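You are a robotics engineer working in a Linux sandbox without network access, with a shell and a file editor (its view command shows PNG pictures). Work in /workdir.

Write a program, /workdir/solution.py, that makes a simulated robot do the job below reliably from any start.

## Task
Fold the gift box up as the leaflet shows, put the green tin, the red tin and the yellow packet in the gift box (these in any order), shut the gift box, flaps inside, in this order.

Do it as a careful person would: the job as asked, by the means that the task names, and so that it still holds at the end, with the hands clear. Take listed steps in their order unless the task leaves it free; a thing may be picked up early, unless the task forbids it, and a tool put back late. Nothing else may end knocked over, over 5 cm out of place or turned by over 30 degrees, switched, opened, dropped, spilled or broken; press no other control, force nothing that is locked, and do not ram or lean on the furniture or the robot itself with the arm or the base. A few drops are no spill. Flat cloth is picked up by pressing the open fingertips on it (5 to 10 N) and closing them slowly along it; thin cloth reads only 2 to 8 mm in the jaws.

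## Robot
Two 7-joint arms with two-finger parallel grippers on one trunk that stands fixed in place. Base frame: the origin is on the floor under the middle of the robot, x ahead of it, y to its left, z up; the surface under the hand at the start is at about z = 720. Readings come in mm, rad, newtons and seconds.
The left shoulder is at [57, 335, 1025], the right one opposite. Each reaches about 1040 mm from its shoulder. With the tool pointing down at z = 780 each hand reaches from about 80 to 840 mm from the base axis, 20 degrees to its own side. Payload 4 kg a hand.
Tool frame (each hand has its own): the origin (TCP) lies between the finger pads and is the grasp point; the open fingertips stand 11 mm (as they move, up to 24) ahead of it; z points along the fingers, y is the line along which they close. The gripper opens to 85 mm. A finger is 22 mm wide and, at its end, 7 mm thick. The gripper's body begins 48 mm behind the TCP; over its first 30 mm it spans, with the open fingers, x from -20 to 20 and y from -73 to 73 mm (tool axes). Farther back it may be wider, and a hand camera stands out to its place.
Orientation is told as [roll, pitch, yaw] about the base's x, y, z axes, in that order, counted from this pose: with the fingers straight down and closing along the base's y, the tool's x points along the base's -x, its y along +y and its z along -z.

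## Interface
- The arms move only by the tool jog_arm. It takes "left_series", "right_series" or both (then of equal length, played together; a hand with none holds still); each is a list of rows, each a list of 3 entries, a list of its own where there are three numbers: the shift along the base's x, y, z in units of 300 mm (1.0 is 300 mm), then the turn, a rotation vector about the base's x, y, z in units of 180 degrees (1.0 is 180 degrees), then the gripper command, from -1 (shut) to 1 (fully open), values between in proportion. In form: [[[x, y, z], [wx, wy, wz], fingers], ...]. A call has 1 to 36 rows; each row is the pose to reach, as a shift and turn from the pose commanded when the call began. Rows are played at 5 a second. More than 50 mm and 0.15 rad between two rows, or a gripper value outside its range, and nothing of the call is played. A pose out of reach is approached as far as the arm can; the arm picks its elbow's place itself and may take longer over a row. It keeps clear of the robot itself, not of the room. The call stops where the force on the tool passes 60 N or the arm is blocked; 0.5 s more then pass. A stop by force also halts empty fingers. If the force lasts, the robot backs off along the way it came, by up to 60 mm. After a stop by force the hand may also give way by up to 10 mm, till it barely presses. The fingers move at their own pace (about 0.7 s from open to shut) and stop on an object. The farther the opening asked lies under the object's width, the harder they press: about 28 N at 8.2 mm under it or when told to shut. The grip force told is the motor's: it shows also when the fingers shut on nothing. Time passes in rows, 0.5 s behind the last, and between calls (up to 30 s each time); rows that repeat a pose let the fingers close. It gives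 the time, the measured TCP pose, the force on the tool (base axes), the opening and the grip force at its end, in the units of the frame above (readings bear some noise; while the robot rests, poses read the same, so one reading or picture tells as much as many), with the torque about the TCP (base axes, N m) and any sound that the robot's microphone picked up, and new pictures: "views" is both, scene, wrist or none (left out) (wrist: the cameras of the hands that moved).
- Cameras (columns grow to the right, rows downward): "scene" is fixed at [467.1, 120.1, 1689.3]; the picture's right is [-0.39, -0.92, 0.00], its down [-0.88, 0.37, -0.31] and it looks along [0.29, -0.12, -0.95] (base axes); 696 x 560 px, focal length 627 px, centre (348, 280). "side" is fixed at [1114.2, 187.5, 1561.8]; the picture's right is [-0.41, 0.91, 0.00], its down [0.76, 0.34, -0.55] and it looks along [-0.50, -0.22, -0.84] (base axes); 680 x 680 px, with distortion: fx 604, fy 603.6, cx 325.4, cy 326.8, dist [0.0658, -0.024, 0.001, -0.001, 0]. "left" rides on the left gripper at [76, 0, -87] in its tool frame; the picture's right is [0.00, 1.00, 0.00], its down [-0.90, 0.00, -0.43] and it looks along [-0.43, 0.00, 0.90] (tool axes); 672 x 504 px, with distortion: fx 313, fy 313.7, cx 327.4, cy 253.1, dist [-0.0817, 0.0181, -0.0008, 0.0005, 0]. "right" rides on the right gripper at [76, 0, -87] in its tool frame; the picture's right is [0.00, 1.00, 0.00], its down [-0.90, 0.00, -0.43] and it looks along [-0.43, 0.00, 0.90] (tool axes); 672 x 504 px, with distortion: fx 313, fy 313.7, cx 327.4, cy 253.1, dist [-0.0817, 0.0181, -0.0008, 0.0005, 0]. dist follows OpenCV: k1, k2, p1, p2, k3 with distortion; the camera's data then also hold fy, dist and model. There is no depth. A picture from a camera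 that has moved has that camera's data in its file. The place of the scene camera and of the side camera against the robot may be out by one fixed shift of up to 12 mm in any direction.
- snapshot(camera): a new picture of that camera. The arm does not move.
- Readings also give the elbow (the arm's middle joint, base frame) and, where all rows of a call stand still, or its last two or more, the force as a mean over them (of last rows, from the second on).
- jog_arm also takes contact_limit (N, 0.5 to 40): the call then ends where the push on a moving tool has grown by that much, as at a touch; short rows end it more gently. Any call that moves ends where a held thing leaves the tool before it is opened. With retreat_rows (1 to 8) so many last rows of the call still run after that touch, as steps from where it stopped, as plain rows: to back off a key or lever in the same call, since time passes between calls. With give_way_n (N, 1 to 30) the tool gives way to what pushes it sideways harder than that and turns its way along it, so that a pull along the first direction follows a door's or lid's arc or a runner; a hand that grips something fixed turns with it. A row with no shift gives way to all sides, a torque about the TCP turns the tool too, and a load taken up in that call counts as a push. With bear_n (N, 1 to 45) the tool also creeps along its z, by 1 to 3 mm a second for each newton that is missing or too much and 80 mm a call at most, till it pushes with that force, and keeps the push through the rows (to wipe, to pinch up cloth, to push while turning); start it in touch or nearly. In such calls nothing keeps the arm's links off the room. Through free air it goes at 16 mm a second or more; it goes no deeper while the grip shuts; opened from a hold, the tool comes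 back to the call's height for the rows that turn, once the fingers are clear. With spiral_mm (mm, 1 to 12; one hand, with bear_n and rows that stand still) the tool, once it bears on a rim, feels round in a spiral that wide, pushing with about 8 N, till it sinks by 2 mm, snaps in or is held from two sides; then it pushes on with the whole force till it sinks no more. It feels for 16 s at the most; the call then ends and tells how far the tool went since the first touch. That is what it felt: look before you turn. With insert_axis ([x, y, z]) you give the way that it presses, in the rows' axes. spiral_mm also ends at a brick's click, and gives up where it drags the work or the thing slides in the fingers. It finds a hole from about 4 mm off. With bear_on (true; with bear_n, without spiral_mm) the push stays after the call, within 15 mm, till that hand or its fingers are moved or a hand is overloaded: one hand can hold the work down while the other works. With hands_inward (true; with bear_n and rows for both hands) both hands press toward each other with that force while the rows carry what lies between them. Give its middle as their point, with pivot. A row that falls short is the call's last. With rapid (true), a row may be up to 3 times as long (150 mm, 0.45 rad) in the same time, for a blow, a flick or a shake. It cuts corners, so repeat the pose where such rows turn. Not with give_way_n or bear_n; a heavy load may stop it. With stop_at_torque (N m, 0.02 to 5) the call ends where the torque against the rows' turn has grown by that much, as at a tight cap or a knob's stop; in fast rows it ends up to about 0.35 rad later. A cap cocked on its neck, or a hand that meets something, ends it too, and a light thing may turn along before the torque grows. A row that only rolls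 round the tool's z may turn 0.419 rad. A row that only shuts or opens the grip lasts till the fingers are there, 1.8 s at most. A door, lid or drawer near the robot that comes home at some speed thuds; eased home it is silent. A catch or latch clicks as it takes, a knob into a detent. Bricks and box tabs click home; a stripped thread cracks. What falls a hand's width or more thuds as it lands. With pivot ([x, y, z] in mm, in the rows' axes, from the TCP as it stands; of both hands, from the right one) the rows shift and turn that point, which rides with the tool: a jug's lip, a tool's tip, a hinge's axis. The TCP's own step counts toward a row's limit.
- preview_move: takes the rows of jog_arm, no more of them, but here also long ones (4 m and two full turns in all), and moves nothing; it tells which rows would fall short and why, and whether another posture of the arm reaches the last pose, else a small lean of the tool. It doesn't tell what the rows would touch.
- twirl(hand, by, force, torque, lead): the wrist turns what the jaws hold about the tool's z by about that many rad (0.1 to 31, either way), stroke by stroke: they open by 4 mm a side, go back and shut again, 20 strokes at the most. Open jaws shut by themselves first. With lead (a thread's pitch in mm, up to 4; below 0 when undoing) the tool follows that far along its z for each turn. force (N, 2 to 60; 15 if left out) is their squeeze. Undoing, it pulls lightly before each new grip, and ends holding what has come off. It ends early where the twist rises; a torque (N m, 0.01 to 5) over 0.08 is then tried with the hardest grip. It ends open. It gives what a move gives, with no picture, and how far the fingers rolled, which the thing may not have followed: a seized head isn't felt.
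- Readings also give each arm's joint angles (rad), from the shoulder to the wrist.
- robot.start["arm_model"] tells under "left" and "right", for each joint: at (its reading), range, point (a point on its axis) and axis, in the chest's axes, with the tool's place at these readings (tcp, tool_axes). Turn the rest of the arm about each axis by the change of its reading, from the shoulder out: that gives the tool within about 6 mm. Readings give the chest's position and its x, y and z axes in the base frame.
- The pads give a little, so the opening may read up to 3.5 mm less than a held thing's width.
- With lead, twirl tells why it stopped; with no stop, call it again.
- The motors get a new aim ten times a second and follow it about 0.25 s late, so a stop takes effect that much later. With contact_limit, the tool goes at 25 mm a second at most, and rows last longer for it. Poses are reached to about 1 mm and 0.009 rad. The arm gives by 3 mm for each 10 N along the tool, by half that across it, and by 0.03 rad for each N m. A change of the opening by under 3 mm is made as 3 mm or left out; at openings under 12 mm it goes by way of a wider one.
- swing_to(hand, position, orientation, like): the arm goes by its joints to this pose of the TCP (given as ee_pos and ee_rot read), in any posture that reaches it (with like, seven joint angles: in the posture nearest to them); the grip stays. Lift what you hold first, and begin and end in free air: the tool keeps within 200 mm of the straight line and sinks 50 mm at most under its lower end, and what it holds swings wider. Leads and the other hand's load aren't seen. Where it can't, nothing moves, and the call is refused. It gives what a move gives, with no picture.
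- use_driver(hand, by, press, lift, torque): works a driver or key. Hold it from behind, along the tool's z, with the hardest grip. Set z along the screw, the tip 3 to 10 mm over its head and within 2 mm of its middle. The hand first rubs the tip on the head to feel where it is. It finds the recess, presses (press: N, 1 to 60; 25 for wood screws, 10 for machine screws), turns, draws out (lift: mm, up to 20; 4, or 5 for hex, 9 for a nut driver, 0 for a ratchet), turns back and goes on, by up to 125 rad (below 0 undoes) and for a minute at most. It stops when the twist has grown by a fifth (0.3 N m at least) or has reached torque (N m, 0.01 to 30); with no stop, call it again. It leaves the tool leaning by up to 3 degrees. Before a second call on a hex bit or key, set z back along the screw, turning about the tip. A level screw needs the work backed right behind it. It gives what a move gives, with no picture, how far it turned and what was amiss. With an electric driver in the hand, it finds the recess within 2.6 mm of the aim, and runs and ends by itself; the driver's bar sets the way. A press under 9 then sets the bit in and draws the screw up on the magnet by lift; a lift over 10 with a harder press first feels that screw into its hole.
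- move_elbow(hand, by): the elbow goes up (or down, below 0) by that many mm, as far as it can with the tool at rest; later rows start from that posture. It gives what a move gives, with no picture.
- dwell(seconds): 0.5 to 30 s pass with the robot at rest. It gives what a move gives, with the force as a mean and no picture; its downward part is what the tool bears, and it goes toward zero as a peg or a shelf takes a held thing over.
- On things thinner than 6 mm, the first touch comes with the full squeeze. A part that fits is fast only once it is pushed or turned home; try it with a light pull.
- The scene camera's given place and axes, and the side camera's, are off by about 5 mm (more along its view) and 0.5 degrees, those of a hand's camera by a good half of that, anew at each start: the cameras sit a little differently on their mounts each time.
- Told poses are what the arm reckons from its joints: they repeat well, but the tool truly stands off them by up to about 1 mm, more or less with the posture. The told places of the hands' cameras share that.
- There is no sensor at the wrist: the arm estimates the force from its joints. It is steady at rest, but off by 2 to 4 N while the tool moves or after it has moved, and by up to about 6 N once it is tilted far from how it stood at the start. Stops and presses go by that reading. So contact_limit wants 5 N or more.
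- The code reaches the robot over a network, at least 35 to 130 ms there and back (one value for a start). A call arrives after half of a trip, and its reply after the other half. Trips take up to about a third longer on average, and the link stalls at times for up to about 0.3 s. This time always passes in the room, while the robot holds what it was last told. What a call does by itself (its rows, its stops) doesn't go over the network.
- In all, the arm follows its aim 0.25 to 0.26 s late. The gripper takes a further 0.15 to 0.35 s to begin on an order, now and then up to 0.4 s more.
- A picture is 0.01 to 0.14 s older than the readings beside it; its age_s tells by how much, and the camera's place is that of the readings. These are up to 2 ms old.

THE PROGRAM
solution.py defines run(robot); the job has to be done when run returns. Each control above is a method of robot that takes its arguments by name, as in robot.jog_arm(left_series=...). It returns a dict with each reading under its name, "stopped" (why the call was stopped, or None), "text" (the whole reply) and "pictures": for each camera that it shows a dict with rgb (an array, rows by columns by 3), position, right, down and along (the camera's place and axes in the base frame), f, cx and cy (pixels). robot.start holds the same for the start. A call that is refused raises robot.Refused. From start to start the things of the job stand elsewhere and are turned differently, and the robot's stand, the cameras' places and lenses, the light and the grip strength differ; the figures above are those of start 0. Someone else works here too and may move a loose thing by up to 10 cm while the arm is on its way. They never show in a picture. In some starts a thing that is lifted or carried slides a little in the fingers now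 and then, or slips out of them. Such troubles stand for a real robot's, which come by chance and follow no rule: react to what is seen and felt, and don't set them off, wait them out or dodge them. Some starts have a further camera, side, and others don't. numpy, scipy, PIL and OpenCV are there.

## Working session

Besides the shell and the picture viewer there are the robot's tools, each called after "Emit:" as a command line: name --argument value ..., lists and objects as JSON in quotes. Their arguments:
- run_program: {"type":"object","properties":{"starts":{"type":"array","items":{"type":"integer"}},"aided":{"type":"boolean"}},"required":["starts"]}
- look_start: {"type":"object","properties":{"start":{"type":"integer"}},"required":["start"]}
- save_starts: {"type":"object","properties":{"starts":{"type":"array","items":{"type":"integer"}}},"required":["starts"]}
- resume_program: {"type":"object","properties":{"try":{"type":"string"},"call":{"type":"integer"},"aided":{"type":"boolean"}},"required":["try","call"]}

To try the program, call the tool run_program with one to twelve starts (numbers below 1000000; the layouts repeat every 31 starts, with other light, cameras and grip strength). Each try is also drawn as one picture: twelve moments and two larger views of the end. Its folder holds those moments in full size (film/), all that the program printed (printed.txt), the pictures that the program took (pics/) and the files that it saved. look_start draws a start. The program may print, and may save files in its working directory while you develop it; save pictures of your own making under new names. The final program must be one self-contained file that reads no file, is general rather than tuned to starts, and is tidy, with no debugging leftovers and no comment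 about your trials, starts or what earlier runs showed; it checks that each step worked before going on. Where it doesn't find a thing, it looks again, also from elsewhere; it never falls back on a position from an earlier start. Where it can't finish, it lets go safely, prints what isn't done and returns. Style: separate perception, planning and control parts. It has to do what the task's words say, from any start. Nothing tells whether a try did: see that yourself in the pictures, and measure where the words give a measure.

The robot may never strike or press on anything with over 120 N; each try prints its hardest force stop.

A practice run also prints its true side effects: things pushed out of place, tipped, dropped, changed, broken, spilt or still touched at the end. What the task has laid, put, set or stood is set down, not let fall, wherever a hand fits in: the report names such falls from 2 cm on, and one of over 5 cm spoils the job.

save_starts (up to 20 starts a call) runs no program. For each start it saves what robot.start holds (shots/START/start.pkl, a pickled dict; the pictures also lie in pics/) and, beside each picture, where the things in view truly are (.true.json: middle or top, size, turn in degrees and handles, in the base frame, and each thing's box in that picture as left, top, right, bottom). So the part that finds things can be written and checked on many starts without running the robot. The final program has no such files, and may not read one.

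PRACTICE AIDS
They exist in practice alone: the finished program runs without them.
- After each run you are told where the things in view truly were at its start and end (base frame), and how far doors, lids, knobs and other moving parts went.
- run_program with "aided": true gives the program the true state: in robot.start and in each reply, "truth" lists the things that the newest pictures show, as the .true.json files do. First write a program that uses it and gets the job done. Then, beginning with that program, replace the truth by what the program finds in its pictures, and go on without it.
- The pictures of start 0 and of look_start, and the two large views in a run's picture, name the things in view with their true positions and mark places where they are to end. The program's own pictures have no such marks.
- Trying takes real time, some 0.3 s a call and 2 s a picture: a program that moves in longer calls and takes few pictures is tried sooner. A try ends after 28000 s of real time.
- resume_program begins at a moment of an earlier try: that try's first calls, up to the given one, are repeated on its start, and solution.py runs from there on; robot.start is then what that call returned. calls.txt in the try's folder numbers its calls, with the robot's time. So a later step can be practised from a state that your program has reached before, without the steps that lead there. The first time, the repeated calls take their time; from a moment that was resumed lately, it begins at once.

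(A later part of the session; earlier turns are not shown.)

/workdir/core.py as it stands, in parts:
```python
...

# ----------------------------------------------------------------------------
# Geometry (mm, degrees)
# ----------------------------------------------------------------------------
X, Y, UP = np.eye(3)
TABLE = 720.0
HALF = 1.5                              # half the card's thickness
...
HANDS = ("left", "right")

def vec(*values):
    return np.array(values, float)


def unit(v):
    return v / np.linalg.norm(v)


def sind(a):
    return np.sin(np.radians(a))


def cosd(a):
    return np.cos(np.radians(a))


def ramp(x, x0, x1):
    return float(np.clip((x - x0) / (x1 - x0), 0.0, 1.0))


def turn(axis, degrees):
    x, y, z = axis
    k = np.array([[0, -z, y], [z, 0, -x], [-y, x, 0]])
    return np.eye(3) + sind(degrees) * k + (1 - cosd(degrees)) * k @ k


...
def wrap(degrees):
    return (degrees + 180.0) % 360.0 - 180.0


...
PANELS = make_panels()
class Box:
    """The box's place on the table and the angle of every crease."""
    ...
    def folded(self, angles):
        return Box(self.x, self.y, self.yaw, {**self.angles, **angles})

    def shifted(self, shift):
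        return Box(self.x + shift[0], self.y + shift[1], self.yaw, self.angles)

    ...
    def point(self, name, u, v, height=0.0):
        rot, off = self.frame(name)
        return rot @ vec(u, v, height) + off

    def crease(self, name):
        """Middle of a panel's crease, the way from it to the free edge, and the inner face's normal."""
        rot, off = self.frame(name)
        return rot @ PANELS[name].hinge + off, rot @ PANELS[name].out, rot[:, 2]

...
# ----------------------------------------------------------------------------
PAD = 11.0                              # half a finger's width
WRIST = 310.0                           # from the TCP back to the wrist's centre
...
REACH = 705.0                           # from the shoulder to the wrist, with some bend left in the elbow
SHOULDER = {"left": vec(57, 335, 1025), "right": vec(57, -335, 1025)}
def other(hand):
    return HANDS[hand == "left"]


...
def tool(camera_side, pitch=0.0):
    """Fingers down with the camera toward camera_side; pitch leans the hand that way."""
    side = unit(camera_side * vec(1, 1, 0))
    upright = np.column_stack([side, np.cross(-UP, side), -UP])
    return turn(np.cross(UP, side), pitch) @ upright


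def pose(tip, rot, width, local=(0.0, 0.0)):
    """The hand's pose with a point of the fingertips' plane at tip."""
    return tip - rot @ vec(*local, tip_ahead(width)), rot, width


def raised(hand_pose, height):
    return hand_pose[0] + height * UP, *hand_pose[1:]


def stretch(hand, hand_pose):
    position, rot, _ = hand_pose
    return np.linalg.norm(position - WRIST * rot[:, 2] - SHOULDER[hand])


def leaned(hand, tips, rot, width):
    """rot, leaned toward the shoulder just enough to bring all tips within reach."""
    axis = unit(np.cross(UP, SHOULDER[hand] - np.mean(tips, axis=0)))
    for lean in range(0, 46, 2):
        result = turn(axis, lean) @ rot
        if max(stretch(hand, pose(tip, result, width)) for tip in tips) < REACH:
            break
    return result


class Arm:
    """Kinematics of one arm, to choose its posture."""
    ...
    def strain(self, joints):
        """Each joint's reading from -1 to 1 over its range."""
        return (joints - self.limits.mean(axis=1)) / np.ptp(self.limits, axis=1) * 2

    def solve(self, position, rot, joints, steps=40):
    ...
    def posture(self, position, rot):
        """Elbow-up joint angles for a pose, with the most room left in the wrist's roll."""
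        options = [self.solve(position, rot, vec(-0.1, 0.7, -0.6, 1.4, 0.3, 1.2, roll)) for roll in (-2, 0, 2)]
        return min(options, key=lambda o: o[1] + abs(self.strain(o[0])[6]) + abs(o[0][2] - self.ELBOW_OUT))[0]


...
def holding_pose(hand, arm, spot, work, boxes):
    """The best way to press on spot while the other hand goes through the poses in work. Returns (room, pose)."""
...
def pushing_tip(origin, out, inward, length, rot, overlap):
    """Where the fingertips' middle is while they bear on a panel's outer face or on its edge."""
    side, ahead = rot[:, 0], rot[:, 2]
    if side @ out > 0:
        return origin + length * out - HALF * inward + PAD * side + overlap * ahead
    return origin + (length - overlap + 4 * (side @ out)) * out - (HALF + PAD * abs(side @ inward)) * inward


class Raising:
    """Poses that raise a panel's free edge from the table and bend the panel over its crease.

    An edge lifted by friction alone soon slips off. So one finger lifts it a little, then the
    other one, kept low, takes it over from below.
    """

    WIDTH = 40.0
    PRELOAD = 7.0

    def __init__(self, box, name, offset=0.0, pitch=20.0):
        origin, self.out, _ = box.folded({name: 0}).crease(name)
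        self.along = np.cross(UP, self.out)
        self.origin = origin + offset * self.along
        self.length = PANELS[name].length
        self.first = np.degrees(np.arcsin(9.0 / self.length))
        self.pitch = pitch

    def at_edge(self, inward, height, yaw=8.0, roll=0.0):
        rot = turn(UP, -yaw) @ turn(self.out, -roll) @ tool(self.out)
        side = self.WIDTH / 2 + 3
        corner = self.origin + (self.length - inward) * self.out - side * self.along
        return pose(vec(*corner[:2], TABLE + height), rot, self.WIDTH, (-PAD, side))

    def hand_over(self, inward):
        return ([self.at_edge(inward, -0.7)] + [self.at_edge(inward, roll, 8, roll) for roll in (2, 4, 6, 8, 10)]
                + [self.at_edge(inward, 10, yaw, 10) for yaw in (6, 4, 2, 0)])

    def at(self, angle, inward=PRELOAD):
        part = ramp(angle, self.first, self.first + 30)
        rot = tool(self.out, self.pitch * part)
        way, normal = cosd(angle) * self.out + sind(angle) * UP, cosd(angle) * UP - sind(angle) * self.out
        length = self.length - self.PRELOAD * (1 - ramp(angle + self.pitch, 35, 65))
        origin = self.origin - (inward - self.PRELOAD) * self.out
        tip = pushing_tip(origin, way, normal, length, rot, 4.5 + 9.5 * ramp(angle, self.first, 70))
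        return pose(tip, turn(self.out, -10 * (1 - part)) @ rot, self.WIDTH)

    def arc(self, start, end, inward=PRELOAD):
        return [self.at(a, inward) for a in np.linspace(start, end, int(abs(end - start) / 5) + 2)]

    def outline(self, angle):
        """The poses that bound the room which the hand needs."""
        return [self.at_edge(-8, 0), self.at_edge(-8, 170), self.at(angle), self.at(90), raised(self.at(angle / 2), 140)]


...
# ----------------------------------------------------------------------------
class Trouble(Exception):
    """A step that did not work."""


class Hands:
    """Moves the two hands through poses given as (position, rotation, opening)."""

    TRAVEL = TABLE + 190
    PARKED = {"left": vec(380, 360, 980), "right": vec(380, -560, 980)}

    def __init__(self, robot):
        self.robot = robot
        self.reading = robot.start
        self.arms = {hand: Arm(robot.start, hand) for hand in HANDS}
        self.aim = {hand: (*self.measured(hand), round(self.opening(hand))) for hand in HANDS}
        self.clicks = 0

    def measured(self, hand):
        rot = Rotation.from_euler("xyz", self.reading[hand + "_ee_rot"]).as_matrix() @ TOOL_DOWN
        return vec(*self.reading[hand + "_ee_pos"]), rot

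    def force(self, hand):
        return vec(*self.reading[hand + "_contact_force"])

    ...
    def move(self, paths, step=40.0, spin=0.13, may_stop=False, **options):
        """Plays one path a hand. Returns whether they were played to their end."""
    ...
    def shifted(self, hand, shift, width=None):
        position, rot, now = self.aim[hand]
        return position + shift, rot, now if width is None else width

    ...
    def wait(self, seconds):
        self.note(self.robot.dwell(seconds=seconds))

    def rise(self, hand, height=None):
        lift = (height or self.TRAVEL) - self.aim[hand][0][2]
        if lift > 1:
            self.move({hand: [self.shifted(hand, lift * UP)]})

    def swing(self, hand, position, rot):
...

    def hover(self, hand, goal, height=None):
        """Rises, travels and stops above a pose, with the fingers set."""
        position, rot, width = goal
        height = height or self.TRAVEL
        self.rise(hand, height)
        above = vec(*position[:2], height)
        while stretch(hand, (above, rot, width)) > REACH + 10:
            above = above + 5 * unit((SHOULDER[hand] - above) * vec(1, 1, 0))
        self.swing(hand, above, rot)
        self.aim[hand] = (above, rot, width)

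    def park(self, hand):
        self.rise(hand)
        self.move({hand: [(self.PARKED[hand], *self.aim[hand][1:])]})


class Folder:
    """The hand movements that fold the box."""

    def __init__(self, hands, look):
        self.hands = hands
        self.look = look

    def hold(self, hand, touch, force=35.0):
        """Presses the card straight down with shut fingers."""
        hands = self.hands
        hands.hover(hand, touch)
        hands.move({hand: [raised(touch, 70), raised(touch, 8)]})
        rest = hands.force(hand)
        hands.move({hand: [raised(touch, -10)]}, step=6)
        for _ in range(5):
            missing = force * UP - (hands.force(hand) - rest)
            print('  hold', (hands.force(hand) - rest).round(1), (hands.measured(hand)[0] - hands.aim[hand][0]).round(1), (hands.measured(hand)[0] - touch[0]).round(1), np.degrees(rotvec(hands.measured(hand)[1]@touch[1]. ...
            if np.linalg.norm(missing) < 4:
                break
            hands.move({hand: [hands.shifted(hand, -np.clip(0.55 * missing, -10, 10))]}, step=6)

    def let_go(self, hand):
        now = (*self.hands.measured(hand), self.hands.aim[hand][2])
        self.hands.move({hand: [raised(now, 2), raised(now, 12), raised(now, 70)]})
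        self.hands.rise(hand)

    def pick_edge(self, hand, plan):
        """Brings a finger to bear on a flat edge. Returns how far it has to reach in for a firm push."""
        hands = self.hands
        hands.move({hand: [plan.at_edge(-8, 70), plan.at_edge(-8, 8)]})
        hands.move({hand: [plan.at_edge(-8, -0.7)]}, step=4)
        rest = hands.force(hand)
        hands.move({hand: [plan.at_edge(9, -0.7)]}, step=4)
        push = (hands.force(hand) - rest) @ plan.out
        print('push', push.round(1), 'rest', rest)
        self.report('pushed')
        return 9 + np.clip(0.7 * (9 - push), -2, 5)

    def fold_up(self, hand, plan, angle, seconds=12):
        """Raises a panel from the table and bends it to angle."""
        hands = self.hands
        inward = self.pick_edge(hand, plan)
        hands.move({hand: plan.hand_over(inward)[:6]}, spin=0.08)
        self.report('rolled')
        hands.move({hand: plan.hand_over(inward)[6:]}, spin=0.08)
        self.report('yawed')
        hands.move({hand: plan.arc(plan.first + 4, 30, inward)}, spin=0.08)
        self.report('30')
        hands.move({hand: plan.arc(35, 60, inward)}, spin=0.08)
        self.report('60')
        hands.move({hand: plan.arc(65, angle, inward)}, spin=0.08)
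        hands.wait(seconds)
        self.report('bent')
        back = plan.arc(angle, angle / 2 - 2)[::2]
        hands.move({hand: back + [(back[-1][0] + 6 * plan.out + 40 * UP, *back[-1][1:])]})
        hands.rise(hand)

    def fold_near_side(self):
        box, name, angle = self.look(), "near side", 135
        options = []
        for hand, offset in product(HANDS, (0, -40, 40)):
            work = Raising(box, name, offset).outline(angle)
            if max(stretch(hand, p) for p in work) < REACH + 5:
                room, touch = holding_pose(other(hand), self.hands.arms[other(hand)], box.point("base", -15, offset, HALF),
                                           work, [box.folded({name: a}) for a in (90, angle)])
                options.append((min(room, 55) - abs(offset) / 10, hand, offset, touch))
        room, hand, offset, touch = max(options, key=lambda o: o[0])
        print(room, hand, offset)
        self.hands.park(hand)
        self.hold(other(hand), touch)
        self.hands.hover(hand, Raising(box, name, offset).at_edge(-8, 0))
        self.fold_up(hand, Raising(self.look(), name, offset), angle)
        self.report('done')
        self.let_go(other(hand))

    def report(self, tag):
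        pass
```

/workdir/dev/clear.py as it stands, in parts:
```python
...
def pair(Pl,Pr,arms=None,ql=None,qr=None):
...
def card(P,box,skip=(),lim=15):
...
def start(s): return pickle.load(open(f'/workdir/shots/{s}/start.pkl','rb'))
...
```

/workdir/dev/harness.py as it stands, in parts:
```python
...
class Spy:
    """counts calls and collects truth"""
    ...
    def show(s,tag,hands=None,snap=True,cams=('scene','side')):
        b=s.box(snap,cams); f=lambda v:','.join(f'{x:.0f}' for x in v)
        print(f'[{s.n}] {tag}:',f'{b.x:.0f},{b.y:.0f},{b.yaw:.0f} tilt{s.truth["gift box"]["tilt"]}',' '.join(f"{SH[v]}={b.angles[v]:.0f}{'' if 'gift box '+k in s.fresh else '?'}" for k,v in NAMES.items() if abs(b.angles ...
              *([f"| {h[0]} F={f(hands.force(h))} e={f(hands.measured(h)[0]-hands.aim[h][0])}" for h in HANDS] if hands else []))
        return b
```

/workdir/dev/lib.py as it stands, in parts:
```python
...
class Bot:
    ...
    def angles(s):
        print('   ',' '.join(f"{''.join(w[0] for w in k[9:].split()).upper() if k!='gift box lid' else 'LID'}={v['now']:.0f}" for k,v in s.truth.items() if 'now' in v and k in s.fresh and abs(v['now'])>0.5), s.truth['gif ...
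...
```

View /workdir/dev/a.png

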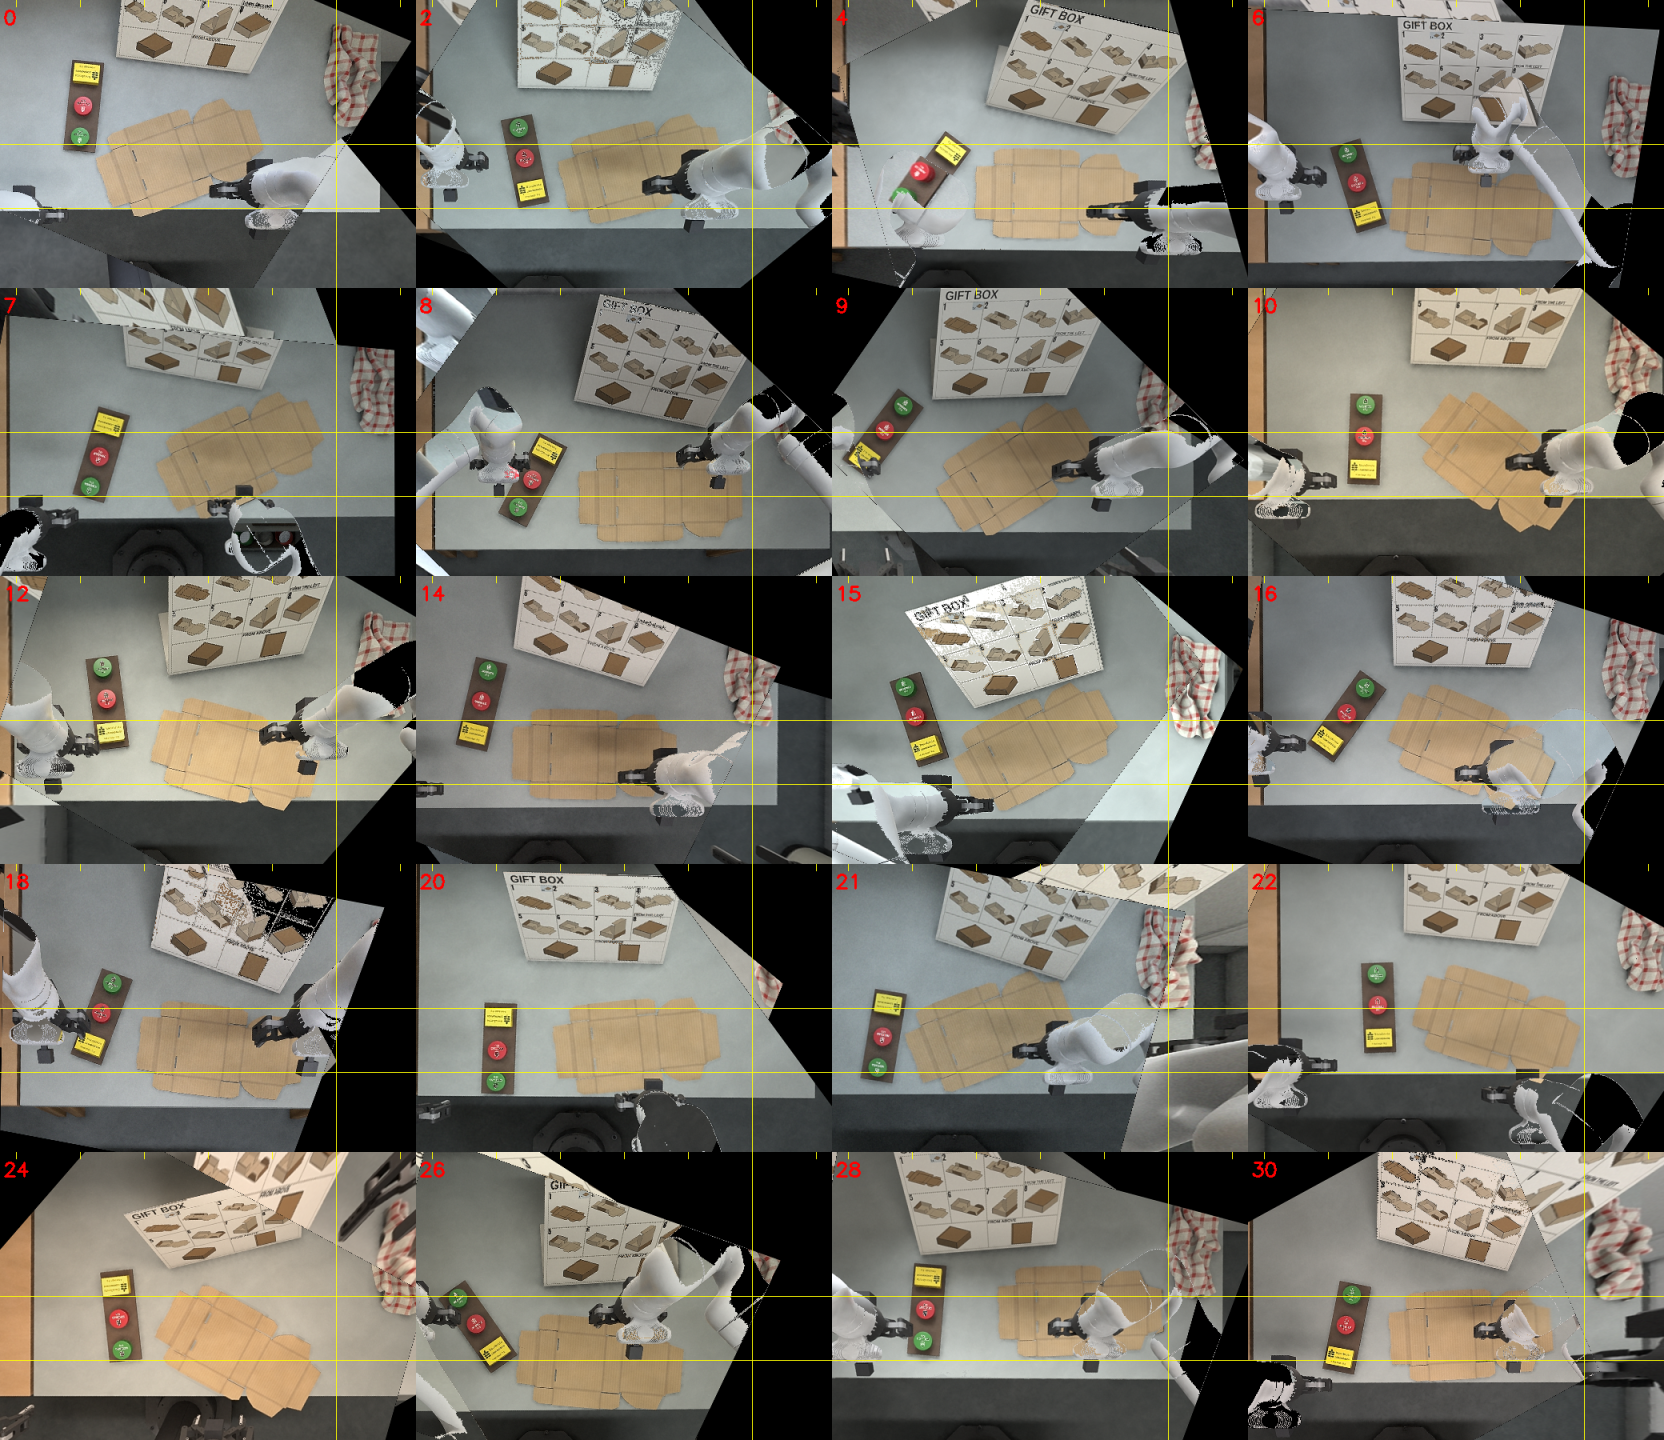

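```bash
cd /workdir && python3 - <<'E'
s=open('core.py').read()
i=s.index("class Raising:"); j=s.index("# ----------------------------------------------------------------------------\n# Control")
plan='''class Raising:
    """Poses that raise a panel's free edge from the table and bend the panel over its crease.

    An edge lifted by friction alone soon slips off. So one finger lifts it a little, then the
    other one, kept low, takes it over from below.
    """

    WIDTH = 40.0
    PRELOAD = 7.0

    def __init__(self, box, name, angle, offset=0.0, pitch=20.0):
        self.box, self.name, self.angle, self.pitch = box, name, angle, pitch
        origin, self.out, _ = box.folded({name: 0}).crease(name)
        self.along = np.cross(UP, self.out)
        self.origin = origin + offset * self.along
        self.length = PANELS[name].length

    def at_edge(self, inward, height, yaw=8.0, roll=0.0):
        rot = turn(UP, -yaw) @ turn(self.out, -roll) @ tool(self.out)
        side = self.WIDTH / 2 + 3
        corner = self.origin + (self.length - inward) * self.out - side * self.along
        return pose(vec(*corner[:2], TABLE + height), rot, self.WIDTH, (-PAD, side))

    def entry(self):
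        return self.at_edge(-8, 8)

    def hand_over(self, inward):
        return ([self.at_edge(inward, -0.7)] + [self.at_edge(inward, roll, 8, roll) for roll in (2, 4, 6, 8, 10)]
                + [self.at_edge(inward, 10, yaw, 10) for yaw in (6, 4, 2, 0)])

    def first(self):
        return np.degrees(np.arcsin(9.0 / self.length))

    def shape(self, angle):
        return self.box.folded({self.name: angle})

    def span(self, angle):
        """Where the panel that is pushed begins, how long it is and how far the fingers reach over it."""
        return self.origin, self.length, 4.5 + 9.5 * ramp(angle, self.first(), 70)

    def at(self, angle):
        part = ramp(angle, self.first(), self.first() + 30)
        rot = tool(self.out, self.pitch * part)
        way, normal = cosd(angle) * self.out + sind(angle) * UP, cosd(angle) * UP - sind(angle) * self.out
        origin, length, overlap = self.span(angle)
        length -= self.PRELOAD * (1 - ramp(angle + self.pitch, 35, 65))
        tip = pushing_tip(origin, way, normal, length, rot, overlap)
        return pose(tip, turn(self.out, -10 * (1 - part)) @ rot, self.WIDTH)

    def arc(self, start, end, step=5):
        return [self.at(a) for a in np.linspace(start, end, int(abs(end - start) / step) + 2)]

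    def bend(self):
        return self.arc(self.first() + 4, self.angle)

    def release(self):
        back = self.arc(self.angle, self.angle / 2 - 2, 10)
        return back + [(back[-1][0] + 6 * self.out + 40 * UP, *back[-1][1:])]

    def outline(self):
        """The poses that bound the room which the hand needs."""
        return [raised(self.entry(), 160), self.entry(), self.at(90), self.at(self.angle), raised(self.at(self.angle / 2), 130)]

    def shapes(self):
        return [self.shape(a) for a in (90, self.angle)]


class Curling(Raising):
    """Raising for the front wall with its top strip and inner wall, which curl up together."""

    def __init__(self, box, pitch=25.0):
        super().__init__(box, "top", 190, pitch=pitch)
        self.length = 56.3

    def shape(self, angle):
        front = np.interp(angle, (0, 10, 45, 95, 140, 190), (0, 0, 22, 52, 70, 84))
        return self.box.folded({"front": front, "top": (angle - front) / 2, "inner": (angle - front) / 2})

    def span(self, angle):
        return self.shape(angle).crease("inner")[0], 49.7, np.interp(angle, (10, 70, 140), (4.5, 16, 24))

    def release(self):
        back = self.arc(self.angle, 100, 10)
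        return back + [(back[-1][0] + 15 * self.out + 40 * UP, *back[-1][1:])]


class Tucking:
    """Poses that swing an ear into the box with one finger, then squeeze it toward its side wall."""

    def __init__(self, box, name, camera, angle=160.0):
        self.name, self.angle = name, angle
        self.side = PANELS[name].parent
        self.box = box.folded({self.side: 90, name: 0})
        origin, self.out, self.inward = self.box.crease(name)
        self.origin = vec(*origin[:2], TABLE + 25)
        self.rot = tool(camera * self.out)

    def at(self, angle, slack):
        """The inner finger on the ear, and the outer one slack off the side wall."""
        way = cosd(angle) * self.out + sind(angle) * self.inward
        behind = sind(angle) * self.out - cosd(angle) * self.inward
        finger = 45 * way + (HALF + PAD * abs(sind(angle)) + 6.5 * abs(cosd(angle))) * behind
        pad = finger - 6.5 * self.inward
        width = float(np.clip(pad @ self.inward + HALF + slack, 15, 80))
        return pose(self.origin + pad - width / 2 * self.inward, self.rot, width)

    def entry(self):
        position, rot, width = self.at(0, 100)
        return position - 28 * self.inward, rot, width

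    def bend(self):
        return [self.at(a, np.interp(a, (100, 115, 145), (100, 35, 0))) for a in np.arange(0, self.angle + 1, 10)]

    def release(self):
        back = [self.at(a, np.interp(a, (70, 100), (15, 0))) for a in np.arange(self.angle, 59, -10)]
        return back + [raised(back[-1], 45)]

    def outline(self):
        return [raised(self.entry(), 140), self.entry()] + self.bend()[4::4] + [raised(self.release()[-1], 100)]

    def shapes(self):
        return [self.box.folded({self.name: a}) for a in (45, 90, 135)]


class Rolling:
    """Poses that stand the front wall up and pinch the inner wall down against it."""

    def __init__(self, box, camera, lean):
        self.box = box
        self.side = camera * box.way(1, 0)
        self.lean = camera * lean

    def shape(self, front, roll):
        return self.box.folded({"front": front, "top": roll / 2, "inner": roll / 2})

    def at(self, front, roll, slack=0.0):
        shape = self.shape(front, roll)
        outer = shape.point("front", 0, -129.7 + np.interp(roll, (70, 130), (20, 30)), -HALF)
        inner = shape.point("inner", 0, -136.3 - np.interp(roll, (90, 150), (33, 30)), -HALF)
        across = unit(inner - outer)
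        ahead = np.cross(across, self.box.way(1, 0))
        rot = np.column_stack([self.side, np.cross(ahead, self.side), ahead])
        rot = turn(rot[:, 1], -self.lean * ramp(roll, 90, 150)) @ rot
        return pose((inner + outer + slack * across) / 2, rot, np.linalg.norm(inner - outer) + slack)

    def entry(self):
        position, rot, width = self.at(90, 80, 35)
        return position - 60 * self.box.way(0, 1) + 10 * UP, rot, width

    def bend(self):
        position, rot, width = self.at(90, 80, 35)
        return ([(position - 25 * self.box.way(0, 1), rot, width), (position, rot, width)]
                + [self.at(90, 80, slack) for slack in (25, 15, 5)] + [self.at(90, roll) for roll in range(80, 181, 5)])

    def release(self):
        position, rot, _ = self.at(90, 180)
        return [(position, rot, 30)] * 4 + [(position + 50 * UP, rot, 30)]

    def outline(self):
        return [raised(self.entry(), 120), self.entry(), self.at(90, 130), self.at(90, 180), raised(self.at(90, 180), 120)]

    def shapes(self):
        return [self.shape(90, roll) for roll in (60, 90, 135)]


def within_reach(hand, arm, poses):
    """Whether one posture of the arm serves for all the poses."""
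    if max(stretch(hand, p) for p in poses) > REACH + 10:
        return False
    joints = arm.posture(*poses[0][:2])
    for position, rot, _ in poses:
        joints, miss = arm.solve(position, rot, joints)
        if miss > 1 or abs(arm.strain(joints)).max() > 0.93 or joints[2] > 0:
            return False
    return True


def share_work(arms, plans, spots):
    """Picks the plan, the hand for it and the other hand's hold that leave the most room."""
    best = (8.0, None)
    for (rank, plan), hand in product(enumerate(plans), HANDS):
        work = plan.outline()
        if within_reach(hand, arms[hand], work):
            for order, spot in enumerate(spots):
                room, touch = holding_pose(other(hand), arms[other(hand)], spot, work, plan.shapes())
                score = min(room, 50) - 2 * rank - 3 * order
                if score > best[0]:
                    best = (score, (rank, hand, touch))
                if room >= 47:
                    break
    if best[1] is None:
        raise Trouble("no way to hold the box while folding it")
    print('share', round(best[0]), best[1][:2], np.round(best[1][2][0]), 'lean', np.degrees(np.arccos(-best[1][2][1][2, 2])).round())
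    return best[1]


'''
s=s[:i]+plan+s[j:]
s=s.replace('''class Trouble(Exception):
    """A step that did not work."""


''','')
s=s.replace('''def vec(''','''class Trouble(Exception):
    """A step that did not work."""


def vec(''')
i=s.index("class Folder:")
s=s[:i]+'''class Folder:
    """The hand movements that fold the box."""

    def __init__(self, hands, look):
        self.hands = hands
        self.look = look

    def hold(self, hand, touch):
        """Presses the card straight down with shut fingers."""
        hands = self.hands
        hands.hover(hand, touch)
        hands.move({hand: [raised(touch, 70), raised(touch, 8)]})
        rest = hands.force(hand)
        hands.move({hand: [raised(touch, -15)]}, step=6)
        for _ in range(3):
            missing = 34 * UP - (hands.force(hand) - rest)
            if np.linalg.norm(missing) < 5:
                break
            position = hands.measured(hand)[0]
            give = position - hands.aim[hand][0] + np.clip(0.6 * missing, -10, 10)
            give *= min(1.0, 29 / np.linalg.norm(give))
            hands.move({hand: [(position - give, *touch[1:])]}, step=6)

    def let_go(self, hand):
        now = (*self.hands.measured(hand), self.hands.aim[hand][2])
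        self.hands.move({hand: [raised(now, 2), raised(now, 12), raised(now, 70)]})
        self.hands.rise(hand)

    def pick_edge(self, hand, plan):
        """Brings a finger to bear on a flat edge. Returns the poses that take it up."""
        hands = self.hands
        hands.move({hand: [plan.at_edge(-8, -0.7)]}, step=4)
        rest = hands.force(hand)
        hands.move({hand: [plan.at_edge(7, -0.7)]}, step=4)
        push = (hands.force(hand) - rest) @ plan.out
        print('push', push.round(1))
        inward = 7 + np.clip(0.5 * (12 - push), -2, 6)
        shift = (plan.PRELOAD - inward) * plan.out
        return plan.hand_over(inward) + [(p + shift, *rest) for p, *rest in plan.bend()]

    def fold(self, plans, spots, seconds=12):
        """One hand holds the box at one of the spots while the other carries out one of the plans."""
        hands = self.hands
        box = self.look()
        rank, hand, touch = share_work(hands.arms, plans(box), [box.point(*spot, HALF) for spot in spots])
        hands.park(hand)
        self.hold(other(hand), touch)
        hands.hover(hand, plans(box)[rank].entry())
        plan = plans(self.look())[rank]
        hands.move({hand: [raised(plan.entry(), 70), plan.entry()]})
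        path = self.pick_edge(hand, plan) if isinstance(plan, Raising) else plan.bend()
        if self.verbose:
            for k in range(0, len(path), self.verbose):
                hands.move({hand: path[k:k + self.verbose]}, spin=0.08)
                self.report(k)
        else:
            hands.move({hand: path}, spin=0.08)
        hands.wait(seconds)
        self.report('bent')
        hands.move({hand: plan.release()})
        hands.rise(hand)
        self.let_go(other(hand))

    verbose = 0

    def fold_side(self, name):
        sign = 1 if name.startswith("near") else -1
        self.fold(lambda box: [Raising(box, name, 135, offset, pitch) for pitch in (20, 5, -5) for offset in (0, -40, 40)],
                  [("base", -15 * sign, v) for v in (0, -40, 40)])

    def fold_ear(self, name):
        u = -30 if name.startswith("near") else 30
        spots = [("base", u, 0), ("base", u, -40)] if "back" in name else [("base", u, 30), ("base", u, -10), ("front", u, -118)]
        self.fold(lambda box: [Tucking(box, name, camera) for camera in (1, -1)], spots, 10)

    def curl_front(self):
        self.fold(lambda box: [Curling(box, pitch) for pitch in (25, 35)], [("base", 0, 35)], 8)

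    def roll_front(self):
        self.fold(lambda box: [Rolling(box, camera, lean) for lean in (0, 15, 30) for camera in (1, -1)], [("base", 0, 35)], 1)

    def slide(self, hand, name, goal, camera):
        """Pinches a standing wall and slides the box to goal."""
        hands = self.hands

        def pinch(box, width):
            origin, up, normal = box.crease(name)
            side = np.cross(normal, up) * np.sign(np.cross(normal, up) @ camera)
            return pose(origin + 26 * up, np.column_stack([side, np.cross(-up, side), -up]), width)

        hands.park(other(hand))
        hands.hover(hand, pinch(self.look(), 50))
        box = self.look()
        hands.move({hand: [raised(pinch(box, 50), 60), pinch(box, 50)]})
        hands.move({hand: [pinch(box, w) for w in (35, 20, 8, 0, 0, 0, 0)]})
        self.report('pinched')
        swing = wrap(goal.yaw - box.yaw)
        stages = [Box(box.x + k * (goal.x - box.x), box.y + (k if goal.y > box.y else min(1, 2 * k)) * (goal.y - box.y),
                      box.yaw + k * swing, box.angles) for k in np.linspace(0, 1, 11)]
        hands.move({hand: [pinch(stage, 0) for stage in stages]}, step=20)
        hands.move({hand: [pinch(stages[-1], w) for w in (0, 20, 30, 30, 30)] + [raised(pinch(stages[-1], 30), 60)]})
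        hands.rise(hand)

    def report(self, tag):
        pass
'''
open('core.py','w').write(s)
E
cat > dev/t3.py <<'E'
import sys,time; sys.path.insert(0,'/workdir/dev')
from clear import *
st=start(0); arms={h:Arm(st,h) for h in HANDS}
class Fake(Folder):
    def __init__(s,box): s.box=box
    def fold(s,plans,spots,seconds=0):
        t=time.time()
        try:
            rank,hand,touch=share_work(arms,plans(s.box),[s.box.point(*p,HALF) for p in spots])
            plan=plans(s.box)[rank]; K=plan.outline(); qh=arms[other(hand)].posture(*touch[:2]); Q=[arms[hand].posture(*k[:2]) for k in K]
            print('     true',round(min(min((pair(touch,k,arms,qh,q) if hand=='right' else pair(k,touch,arms,q,qh)).values()) for k,q in zip(K,Q))),'j7',round(Q[1][6],1),[card(touch,b,('base',),8) for b in plan.shapes()[-1:]],round(time.time()-t,1))
        except Trouble as e: print(e)
for x,y in((430,-160),(600,-253),(600,-160)):
    print('==',x,y)
    f=Fake(Box(x,y,180,{'near side':76})); f.fold_side('far side'); f.box.angles['far side']=76
    for n in('near back ear','far back ear','far front ear','near front ear'): print(n,end=' '); f.fold_ear(n); f.box.angles[n]=85
    f.curl_front(); f.roll_front()
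r=Rolling(Box(500,-200,180),1,20)
for p in [r.entry()]+r.bend()[::3]: print(np.round(p[0]),np.round(p[1][:,2],2),np.round(p[1][:,0],2),round(p[2]),round(np.linalg.det(p[1]),2))
E
python3 dev/t3.py
```

```text
== 430 -160
share 50 (0, 'right') [ 407. -160.  749.] lean 20.0
     true 54 j7 -1.0 [{}] 4.5
near back ear share 41 (0, 'left') [ 469. -168.  750.] lean 30.0
     true 16 j7 -0.1 [{}] 1.3
far back ear share 49 (0, 'right') [ 391. -152.  750.] lean 30.0
     true 38 j7 -2.2 [{}] 1.1
far front ear share 44 (0, 'right') [391. -34. 750.] lean 30.0
     true 42 j7 0.7 [{'front/finger': np.float64(0.2), 'top/finger': np.float64(4.2), 'inner/finger': np.float64(5.7)}] 4.6
near front ear share 44 (0, 'right') [469. -34. 750.] lean 30.0
     true 44 j7 -0.3 [{'front/finger': np.float64(0.4), 'top/finger': np.float64(0.6), 'inner/finger': np.float64(5.6)}] 2.4
share 49 (0, 'left') [ 434. -196.  748.] lean 10.0
     true 38 j7 -2.7 [{}] 2.3
share 38 (3, 'left') [ 432. -207.  750.] lean 30.0
     true 42 j7 -0.2 [{'near back ear/link': np.float64(6.9)}] 2.6
== 600 -253
no way to hold the box while folding it
near back ear share 47 (0, 'right') [ 627. -238.  749.] lean 38.0
     true 11 j7 -2.3 [{}] 1.0
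far back ear no way to hold the box while folding it
far front ear no way to hold the box while folding it
near front ear share 41 (1, 'right') [ 632. -123.  750.] lean 30.0
     true 28 j7 -2.7 [{'front/finger': np.float64(0.2), 'top/finger': np.float64(0.8), 'inner/finger': np.float64(3.8)}] 1.5
share 49 (0, 'left') [ 596. -289.  748.] lean 10.0
     true 38 j7 -2.4 [{}] 1.3
share 41 (4, 'left') [ 608. -291.  750.] lean 20.0
     true 31 j7 2.7 [{}] 2.9
== 600 -160
no way to hold the box while folding it
near back ear share 47 (0, 'right') [ 627. -145.  749.] lean 38.0
     true 11 j7 -2.6 [{}] 1.1
far back ear no way to hold the box while folding it
far front ear no way to hold the box while folding it
near front ear share 43 (0, 'right') [636. -32. 749.] lean 30.0
     true 31 j7 0.2 [{'front/finger': np.float64(0.0), 'top/finger': np.float64(0.3), 'inner/finger': np.float64(5.1)}] 3.3
share 49 (0, 'left') [ 596. -196.  748.] lean 10.0
     true 38 j7 -2.3 [{}] 1.0
share 41 (4, 'left') [ 608. -198.  750.] lean 20.0
     true 31 j7 2.8 [{}] 3.6
[500. -87. 800.] [-0.   -0.67 -0.75] [-1.  0.  0.] 86 1.0
[ 500. -122.  790.] [-0.   -0.67 -0.75] [-1.  0.  0.] 86 1.0
[ 500. -135.  788.] [-0.   -0.67 -0.75] [-1.  0.  0.] 66 1.0
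[ 500. -128.  784.] [-0.   -0.63 -0.77] [-1.  0.  0.] 50 1.0
[ 499. -130.  780.] [ 0.06 -0.54 -0.84] [-1.   -0.03 -0.05] 46 1.0
[ 497. -130.  776.] [ 0.14 -0.46 -0.88] [-0.99 -0.07 -0.13] 41 1.0
[ 495. -129.  772.] [ 0.23 -0.39 -0.89] [-0.97 -0.09 -0.21] 35 1.0
[ 493. -129.  770.] [ 0.31 -0.28 -0.91] [-0.95 -0.09 -0.3 ] 28 1.0
[ 492. -128.  769.] [ 0.34 -0.16 -0.93] [-0.94 -0.06 -0.34] 20 1.0
[ 492. -127.  768.] [ 0.34 -0.04 -0.94] [-0.94 -0.01 -0.34] 12 1.0
```

```bash
cd /workdir && python3 - <<'E'
s=open('core.py').read()
s=s.replace('''def leaned(''','''def above(hand, hand_pose):
    """The pose at travelling height over this one, drawn toward the shoulder if it is out of reach."""
    position, rot, width = hand_pose
    position = vec(*position[:2], TRAVEL)
    while stretch(hand, (position, rot, width)) > REACH:
        position = position + 5 * unit((SHOULDER[hand] - position) * vec(1, 1, 0))
    return position, rot, width


def leaned(''')
s=s.replace("PAD = 11.0 ","TRAVEL = TABLE + 190\nPAD = 11.0 ")
s=s.replace("    TRAVEL = TABLE + 190\n    PARKED","    PARKED")
a=s.index("    def hover("); b=s.index("    def park(")
s=s[:a]+'''    def hover(self, hand, goal):
        """Rises, travels and stops above a pose."""
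        position, rot, width = above(hand, goal)
        self.rise(hand)
        self.swing(hand, position, rot)
        self.aim[hand] = (position, rot, width)

'''+s[b:]
s=s.replace('''    def rise(self, hand, height=None):
        lift = (height or self.TRAVEL) - self.aim[hand][0][2]
        if lift > 1:
            self.move({hand: [self.shifted(hand, lift * UP)]})
''','''    def rise(self, hand):
        if self.aim[hand][0][2] < TRAVEL - 1:
            self.move({hand: [above(hand, self.aim[hand])]})
''')
s=s.replace("return [raised(self.entry(), 160), self.entry(), self.at(90), self.at(self.angle), raised(self.at(self.angle / 2), 130)]","return [self.entry(), self.at(90), self.at(self.angle), self.at(self.angle / 2)]")
s=s.replace("return [raised(self.entry(), 140), self.entry()] + self.bend()[4::4] + [raised(self.release()[-1], 100)]","return [self.entry()] + self.bend()[4::4] + self.release()[-1:]")
s=s.replace("return [raised(self.entry(), 120), self.entry(), self.at(90, 130), self.at(90, 180), raised(self.at(90, 180), 120)]","return [self.entry(), self.at(90, 130), self.at(90, 180)]")
s=s.replace('''        work = plan.outline()
''','''        work = plan.outline()
        work = [above(hand, work[0]), *work, above(hand, work[-1])]
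''')
s=s.replace("position, rot, width = self.at(0, 100)","position, rot, width = self.at(0, 35)").replace("np.interp(a, (100, 115, 145), (100, 35, 0))","np.interp(a, (115, 145), (35, 0))")
open('core.py','w').write(s)
t=open('dev/t3.py').read()
t=t.replace("K=plan.outline();","K=plan.outline(); K=[above(hand,K[0]),*K,above(hand,K[-1])];")
t=t.replace("round(min(min((pair(touch,k,arms,qh,q) if hand=='right' else pair(k,touch,arms,q,qh)).values()) for k,q in zip(K,Q)))","min((round(v),n,i) for i,(k,q) in enumerate(zip(K,Q)) for n,v in (pair(touch,k,arms,qh,q) if hand=='right' else pair(k,touch,arms,q,qh)).items()),'j3',qh[2].round(1),Q[1][2].round(1)")
t=t[:t.index("r=Rolling")].replace("('base',)","('base','front','top','inner')")
open('dev/t3.py','w').write(t)
E
python3 dev/t3.py
```

```text
== 430 -160
share 50 (0, 'right') [ 407. -160.  749.] lean 20.0
     true (54, 'hh', 3) j3 -0.7 -0.7 j7 -1.0 [{}] 5.8
near back ear share 41 (0, 'left') [ 469. -168.  750.] lean 30.0
     true (24, 'aa', 0) j3 -0.7 -0.7 j7 0.0 [{}] 1.3
far back ear share 49 (0, 'right') [ 391. -152.  750.] lean 30.0
     true (38, 'hh', 5) j3 -0.7 -0.7 j7 -2.2 [{}] 1.1
far front ear share 44 (0, 'left') [389. -38. 750.] lean 30.0
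     true (46, 'hh', 4) j3 -0.7 -0.7 j7 -2.6 [{}] 4.6
near front ear share 44 (0, 'right') [469. -34. 750.] lean 30.0
     true (39, 'hh', 3) j3 -0.7 -0.7 j7 -0.2 [{}] 2.3
share 49 (0, 'left') [ 434. -196.  748.] lean 10.0
     true (38, 'hh', 3) j3 -0.7 -0.6 j7 -2.7 [{}] 2.4
share 38 (3, 'left') [ 432. -207.  750.] lean 30.0
     true (42, 'hh', 3) j3 -0.7 -0.8 j7 -0.2 [{'near back ear/link': np.float64(6.9)}] 5.3
== 600 -253
share 44 (3, 'right') [ 574. -249.  750.] lean 30.0
     true (40, 'hh', 3) j3 -0.7 -0.7 j7 -0.4 [{}] 1.7
near back ear share 47 (0, 'right') [ 627. -238.  749.] lean 38.0
     true (11, 'hh', 5) j3 -0.7 -0.7 j7 -2.2 [{}] 1.0
far back ear share 49 (0, 'right') [ 561. -245.  750.] lean 30.0
     true (38, 'hh', 5) j3 -0.7 -0.7 j7 -1.8 [{}] 0.9
far front ear share 44 (0, 'right') [ 561. -127.  750.] lean 30.0
     true (39, 'hh', 3) j3 -0.7 -0.7 j7 1.1 [{}] 1.6
near front ear share 42 (1, 'right') [ 633. -120.  750.] lean 38.0
     true (36, 'hh', 2) j3 -0.7 -0.6 j7 -2.7 [{}] 1.6
share 49 (0, 'left') [ 596. -289.  748.] lean 10.0
     true (38, 'hh', 3) j3 -0.7 -0.7 j7 -2.4 [{}] 1.5
share 41 (4, 'left') [ 608. -291.  750.] lean 20.0
     true (31, 'hh', 3) j3 -0.7 -0.8 j7 2.7 [{}] 2.8
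== 600 -160
no way to hold the box while folding it
near back ear share 47 (0, 'right') [ 627. -145.  749.] lean 38.0
     true (11, 'hh', 5) j3 -0.7 -0.7 j7 -2.5 [{}] 1.1
far back ear share 49 (0, 'right') [ 561. -152.  750.] lean 30.0
     true (38, 'hh', 5) j3 -0.7 -0.7 j7 -1.9 [{}] 0.9
far front ear no way to hold the box while folding it
near front ear share 42 (1, 'right') [633. -27. 750.] lean 38.0
     true (36, 'hh', 2) j3 -0.7 -0.6 j7 -2.7 [{}] 3.4
share 49 (0, 'left') [ 596. -196.  748.] lean 10.0
     true (38, 'hh', 3) j3 -0.7 -0.7 j7 -2.3 [{}] 1.3
share 41 (4, 'left') [ 608. -198.  750.] lean 20.0
     true (31, 'hh', 3) j3 -0.7 -0.9 j7 2.8 [{}] 3.8
```

```bash
cd /workdir && cat > solution.py <<'E'
import sys; sys.path.insert(0,'/workdir/dev')
from harness import *
def run(robot):
    spy=Spy(robot); hands=Hands(spy); f=Folder(hands,lambda: spy.box())
    f.report=lambda tag: spy.show(tag,hands)
    try:
        f.fold_side('near side'); spy.show('near')
        f.slide('right','near side',Box(587,-253,180),Y); spy.show('slid')
        f.fold_side('far side'); spy.show('far')
        for n in('near back ear','far back ear','far front ear','near front ear'):
            f.fold_ear(n); spy.show(n)
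    except Trouble as e: print('TROUBLE',e)
E
```

```text
(no output)
```

Emit:
run_program --starts '[22]' --aided true

```text
start 22: the program ran to its end; ended at 336 s after 155 calls; force stops 0; side effects: none; picture: runs/019_start22/film.png
truly, at the start (base frame, mm): gift box middle [664.0, -268.0, 721.0], turned 163.0 degrees; green tin middle [795.0, 42.0, 735.0], turned -88.0 degrees; gift box inside top [664.0, -270.0, 723.0], turned 163.0 degrees; red tin middle [700.0, 38.0, 735.0], turned -88.0 degrees; yellow packet middle [600.0, 35.0, 735.0], turned -88.0 degrees; gift box right back ear middle [526.0, -333.0, 721.0], turned to 0.0 degrees (shut 90.0, open 0.0); gift box right side middle [556.0, -235.0, 721.0], turned to -0.0 degrees (shut 90.0, open 0.0); gift box right lid wing middle [507.0, -434.0, 721.0], turned to 0.0 degrees (shut 90.0, open 0.0); narrow parts board middle [695.0, 38.0, 723.0], turned -88.0 degrees; gift box back wall middle [634.0, -367.0, 721.0], turned to -0.0 degrees (shut 90.0, open 0.0); gift box right front ear middle [586.0, -137.0, 721.0], turned to -0.0 degrees (shut 90.0, open 0.0); gift box lid middle [606.0, -461.0, 721.0], turned to 0.0 degrees (shut 90.0, open 0.0); gift box front wall middle [694.0, -169.0, 721.0], turned to -0.0 degrees (shut 90.0, open 0.0); gift box wall top middle [703.0, -141.0, 721.0], turned to -0.0 degrees (shut 90.0, open 0.0); gift box lid flap middle [579.0, -550.0, 721.0], turned to 0.0 degrees (shut 90.0, open 0.0); gift box left back ear middle [743.0, -399.0, 721.0], turned to 0.0 degrees (shut 90.0, open 0.0)
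truly, at the end (base frame, mm): gift box middle [588.0, -260.0, 722.0], turned 179.0 degrees; green tin middle [795.0, 42.0, 735.0], turned -88.0 degrees; gift box inside top [588.0, -262.0, 723.0], turned 179.0 degrees; red tin middle [700.0, 38.0, 735.0], turned -88.0 degrees; yellow packet middle [600.0, 35.0, 735.0], turned -88.0 degrees; gift box right front ear middle [526.0, -190.0, 753.0], turned to 96.1 degrees (shut 90.0, open 0.0); gift box left front ear middle [651.0, -190.0, 753.0], turned to 94.2 degrees (shut 90.0, open 0.0); gift box wall top middle [589.0, -127.0, 722.0], turned to 1.4 degrees (shut 90.0, open 0.0); gift box inner wall middle [590.0, -98.0, 722.0], turned to -0.0 degrees (shut 90.0, open 0.0); gift box front wall middle [589.0, -157.0, 722.0], turned to -0.0 degrees (shut 90.0, open 0.0); gift box right side middle [497.0, -259.0, 748.0], turned to 79.3 degrees (shut 90.0, open 0.0); gift box left side middle [679.0, -261.0, 748.0], turned to 79.8 degrees (shut 90.0, open 0.0); gift box right back ear middle [525.0, -330.0, 753.0], turned to 94.9 degrees (shut 90.0, open 0.0); gift box left back ear middle [650.0, -332.0, 753.0], turned to 95.0 degrees (shut 90.0, open 0.0); narrow parts board middle [695.0, 38.0, 723.0], turned -88.0 degrees; gift box back wall middle [587.0, -364.0, 722.0], turned to -0.1 degrees (shut 90.0, open 0.0)
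truly, parts that move: gift box right back ear turns from 90 (shut) to 0 (open) degrees: 0 at the start, 0 to 159.6 on the way, 94.9 at the end; gift box right side turns from 90 (shut) to 0 (open) degrees: -0 at the start, -0 to 132.9 on the way, 79.3 at the end; gift box right lid wing turns from 90 (shut) to 0 (open) degrees: 0 at the start, 0 to 0 on the way, 0 at the end; gift box back wall turns from 90 (shut) to 0 (open) degrees: -0 at the start, -0.4 to 0.1 on the way, -0.1 at the end; gift box right front ear turns from 90 (shut) to 0 (open) degrees: -0 at the start, -0 to 161.2 on the way, 96.1 at the end; gift box lid turns from 90 (shut) to 0 (open) degrees: 0 at the start, -0.1 to 0 on the way, -0 at the end; gift box front wall turns from 90 (shut) to 0 (open) degrees: -0 at the start, -0.2 to 0.1 on the way, -0 at the end; gift box wall top turns from 90 (shut) to 0 (open) degrees: -0 at the start, -0 to 1.4 on the way, 1.4 at the end
share 46 (1, 'left') [ 682. -275.  749.] lean 10.0
push 11.7
[18] bent: 666,-269,163 tilt0 NS=133 | l F=-2,2,0 e=-3,-1,-3 | r F=2,1,32 e=10,1,25
[24] near: 666,-269,163 tilt0 NS=79
[34] pinched: 666,-269,163 tilt0 NS=79 | l F=2,-0,0 e=0,0,-0 | r F=0,-0,-1 e=-0,1,0
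[39] slid: 587,-254,180 tilt0 NS=79
share 44 (3, 'right') [ 561. -250.  750.] lean 30.0
push 11.4
[58] bent: 587,-256,180 tilt0 NS=79 FS=134 | l F=-0,3,29 e=5,-8,28 | r F=2,-0,0 e=2,-1,-1
[64] far: 587,-255,180 tilt0 NS=79 FS=79
share 47 (0, 'right') [ 614. -240.  749.] lean 38.0
[81] bent: 589,-257,180 tilt0 NS=91 FS=79 NBE=159 | l F=0,3,26 e=7,-6,28 | r F=-1,-1,-1 e=-1,-0,-0
[87] near back ear: 589,-257,180 tilt0 NS=79 FS=79 NBE=95
share 47 (0, 'right') [ 555. -210.  750.] lean 20.0
[104] bent: 589,-258,180 tilt0 NS=79 FS=89 NBE=95 FBE=160 | l F=-0,2,29 e=5,-8,27 | r F=0,-0,-1 e=1,-0,-1
[110] far back ear: 589,-257,180 tilt0 NS=79 FS=80 NBE=95 FBE=95
share 44 (0, 'right') [ 550. -131.  750.] lean 30.0
[126] bent: 587,-260,179 tilt0 NS=79 FS=88 NBE=95 FBE=95 FFE=159 top=1 | l F=2,1,29 e=5,-8,26 | r F=-0,1,0 e=-0,1,-0
[132] far front ear: 586,-259,179 tilt0 NS=79 FS=80 NBE=95 FBE=95 FFE=94 top=1
share 41 (1, 'right') [ 621. -127.  750.] lean 38.0
[149] bent: 588,-261,179 tilt0 NS=90 FS=80 NBE=95 FBE=95 NFE=161 FFE=94 top=1 | l F=-0,1,31 e=8,-6,27 | r F=-2,2,-0 e=-0,-0,0
[155] near front ear: 588,-260,179 tilt0 NS=79 FS=80 NBE=95 FBE=95 NFE=96 FFE=94 top=1
```

```bash
cd /workdir
cat > solution.py <<'E'
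import sys; sys.path.insert(0,'/workdir/dev')
from harness import *
def run(robot):
    spy=Spy(robot,155); hands=Hands(spy); f=Folder(hands,lambda: spy.box())
    f.report=lambda tag: spy.show(tag,hands)
    f.verbose=6
    try:
        f.curl_front(); spy.show('curled')
        f.verbose=4
        f.roll_front(); spy.show('rolled')
    except Trouble as e: print('TROUBLE',e)
E
sed -i 's/print(f.\[{s.n}\] {tag}:.,f.{b.x:.0f},{b.y:.0f},{b.yaw:.0f} tilt{s.truth\["gift box"\]\["tilt"\]}.,/print(f"[{s.n}] {tag}:",f"{b.x:.0f},{b.y:.0f},{b.yaw:.0f} t"+str(s.truth["gift box"]["tilt"]),/' dev/harness.py; grep -n "tag}" dev/harness.py | cut -c1-150
```

```text
32:        print(f"[{s.n}] {tag}:",f"{b.x:.0f},{b.y:.0f},{b.yaw:.0f} t"+str(s.truth["gift box"]["tilt"]),' '.join(f"{SH[v]}={b.angles[v]:.0f}{'' if 'g
```

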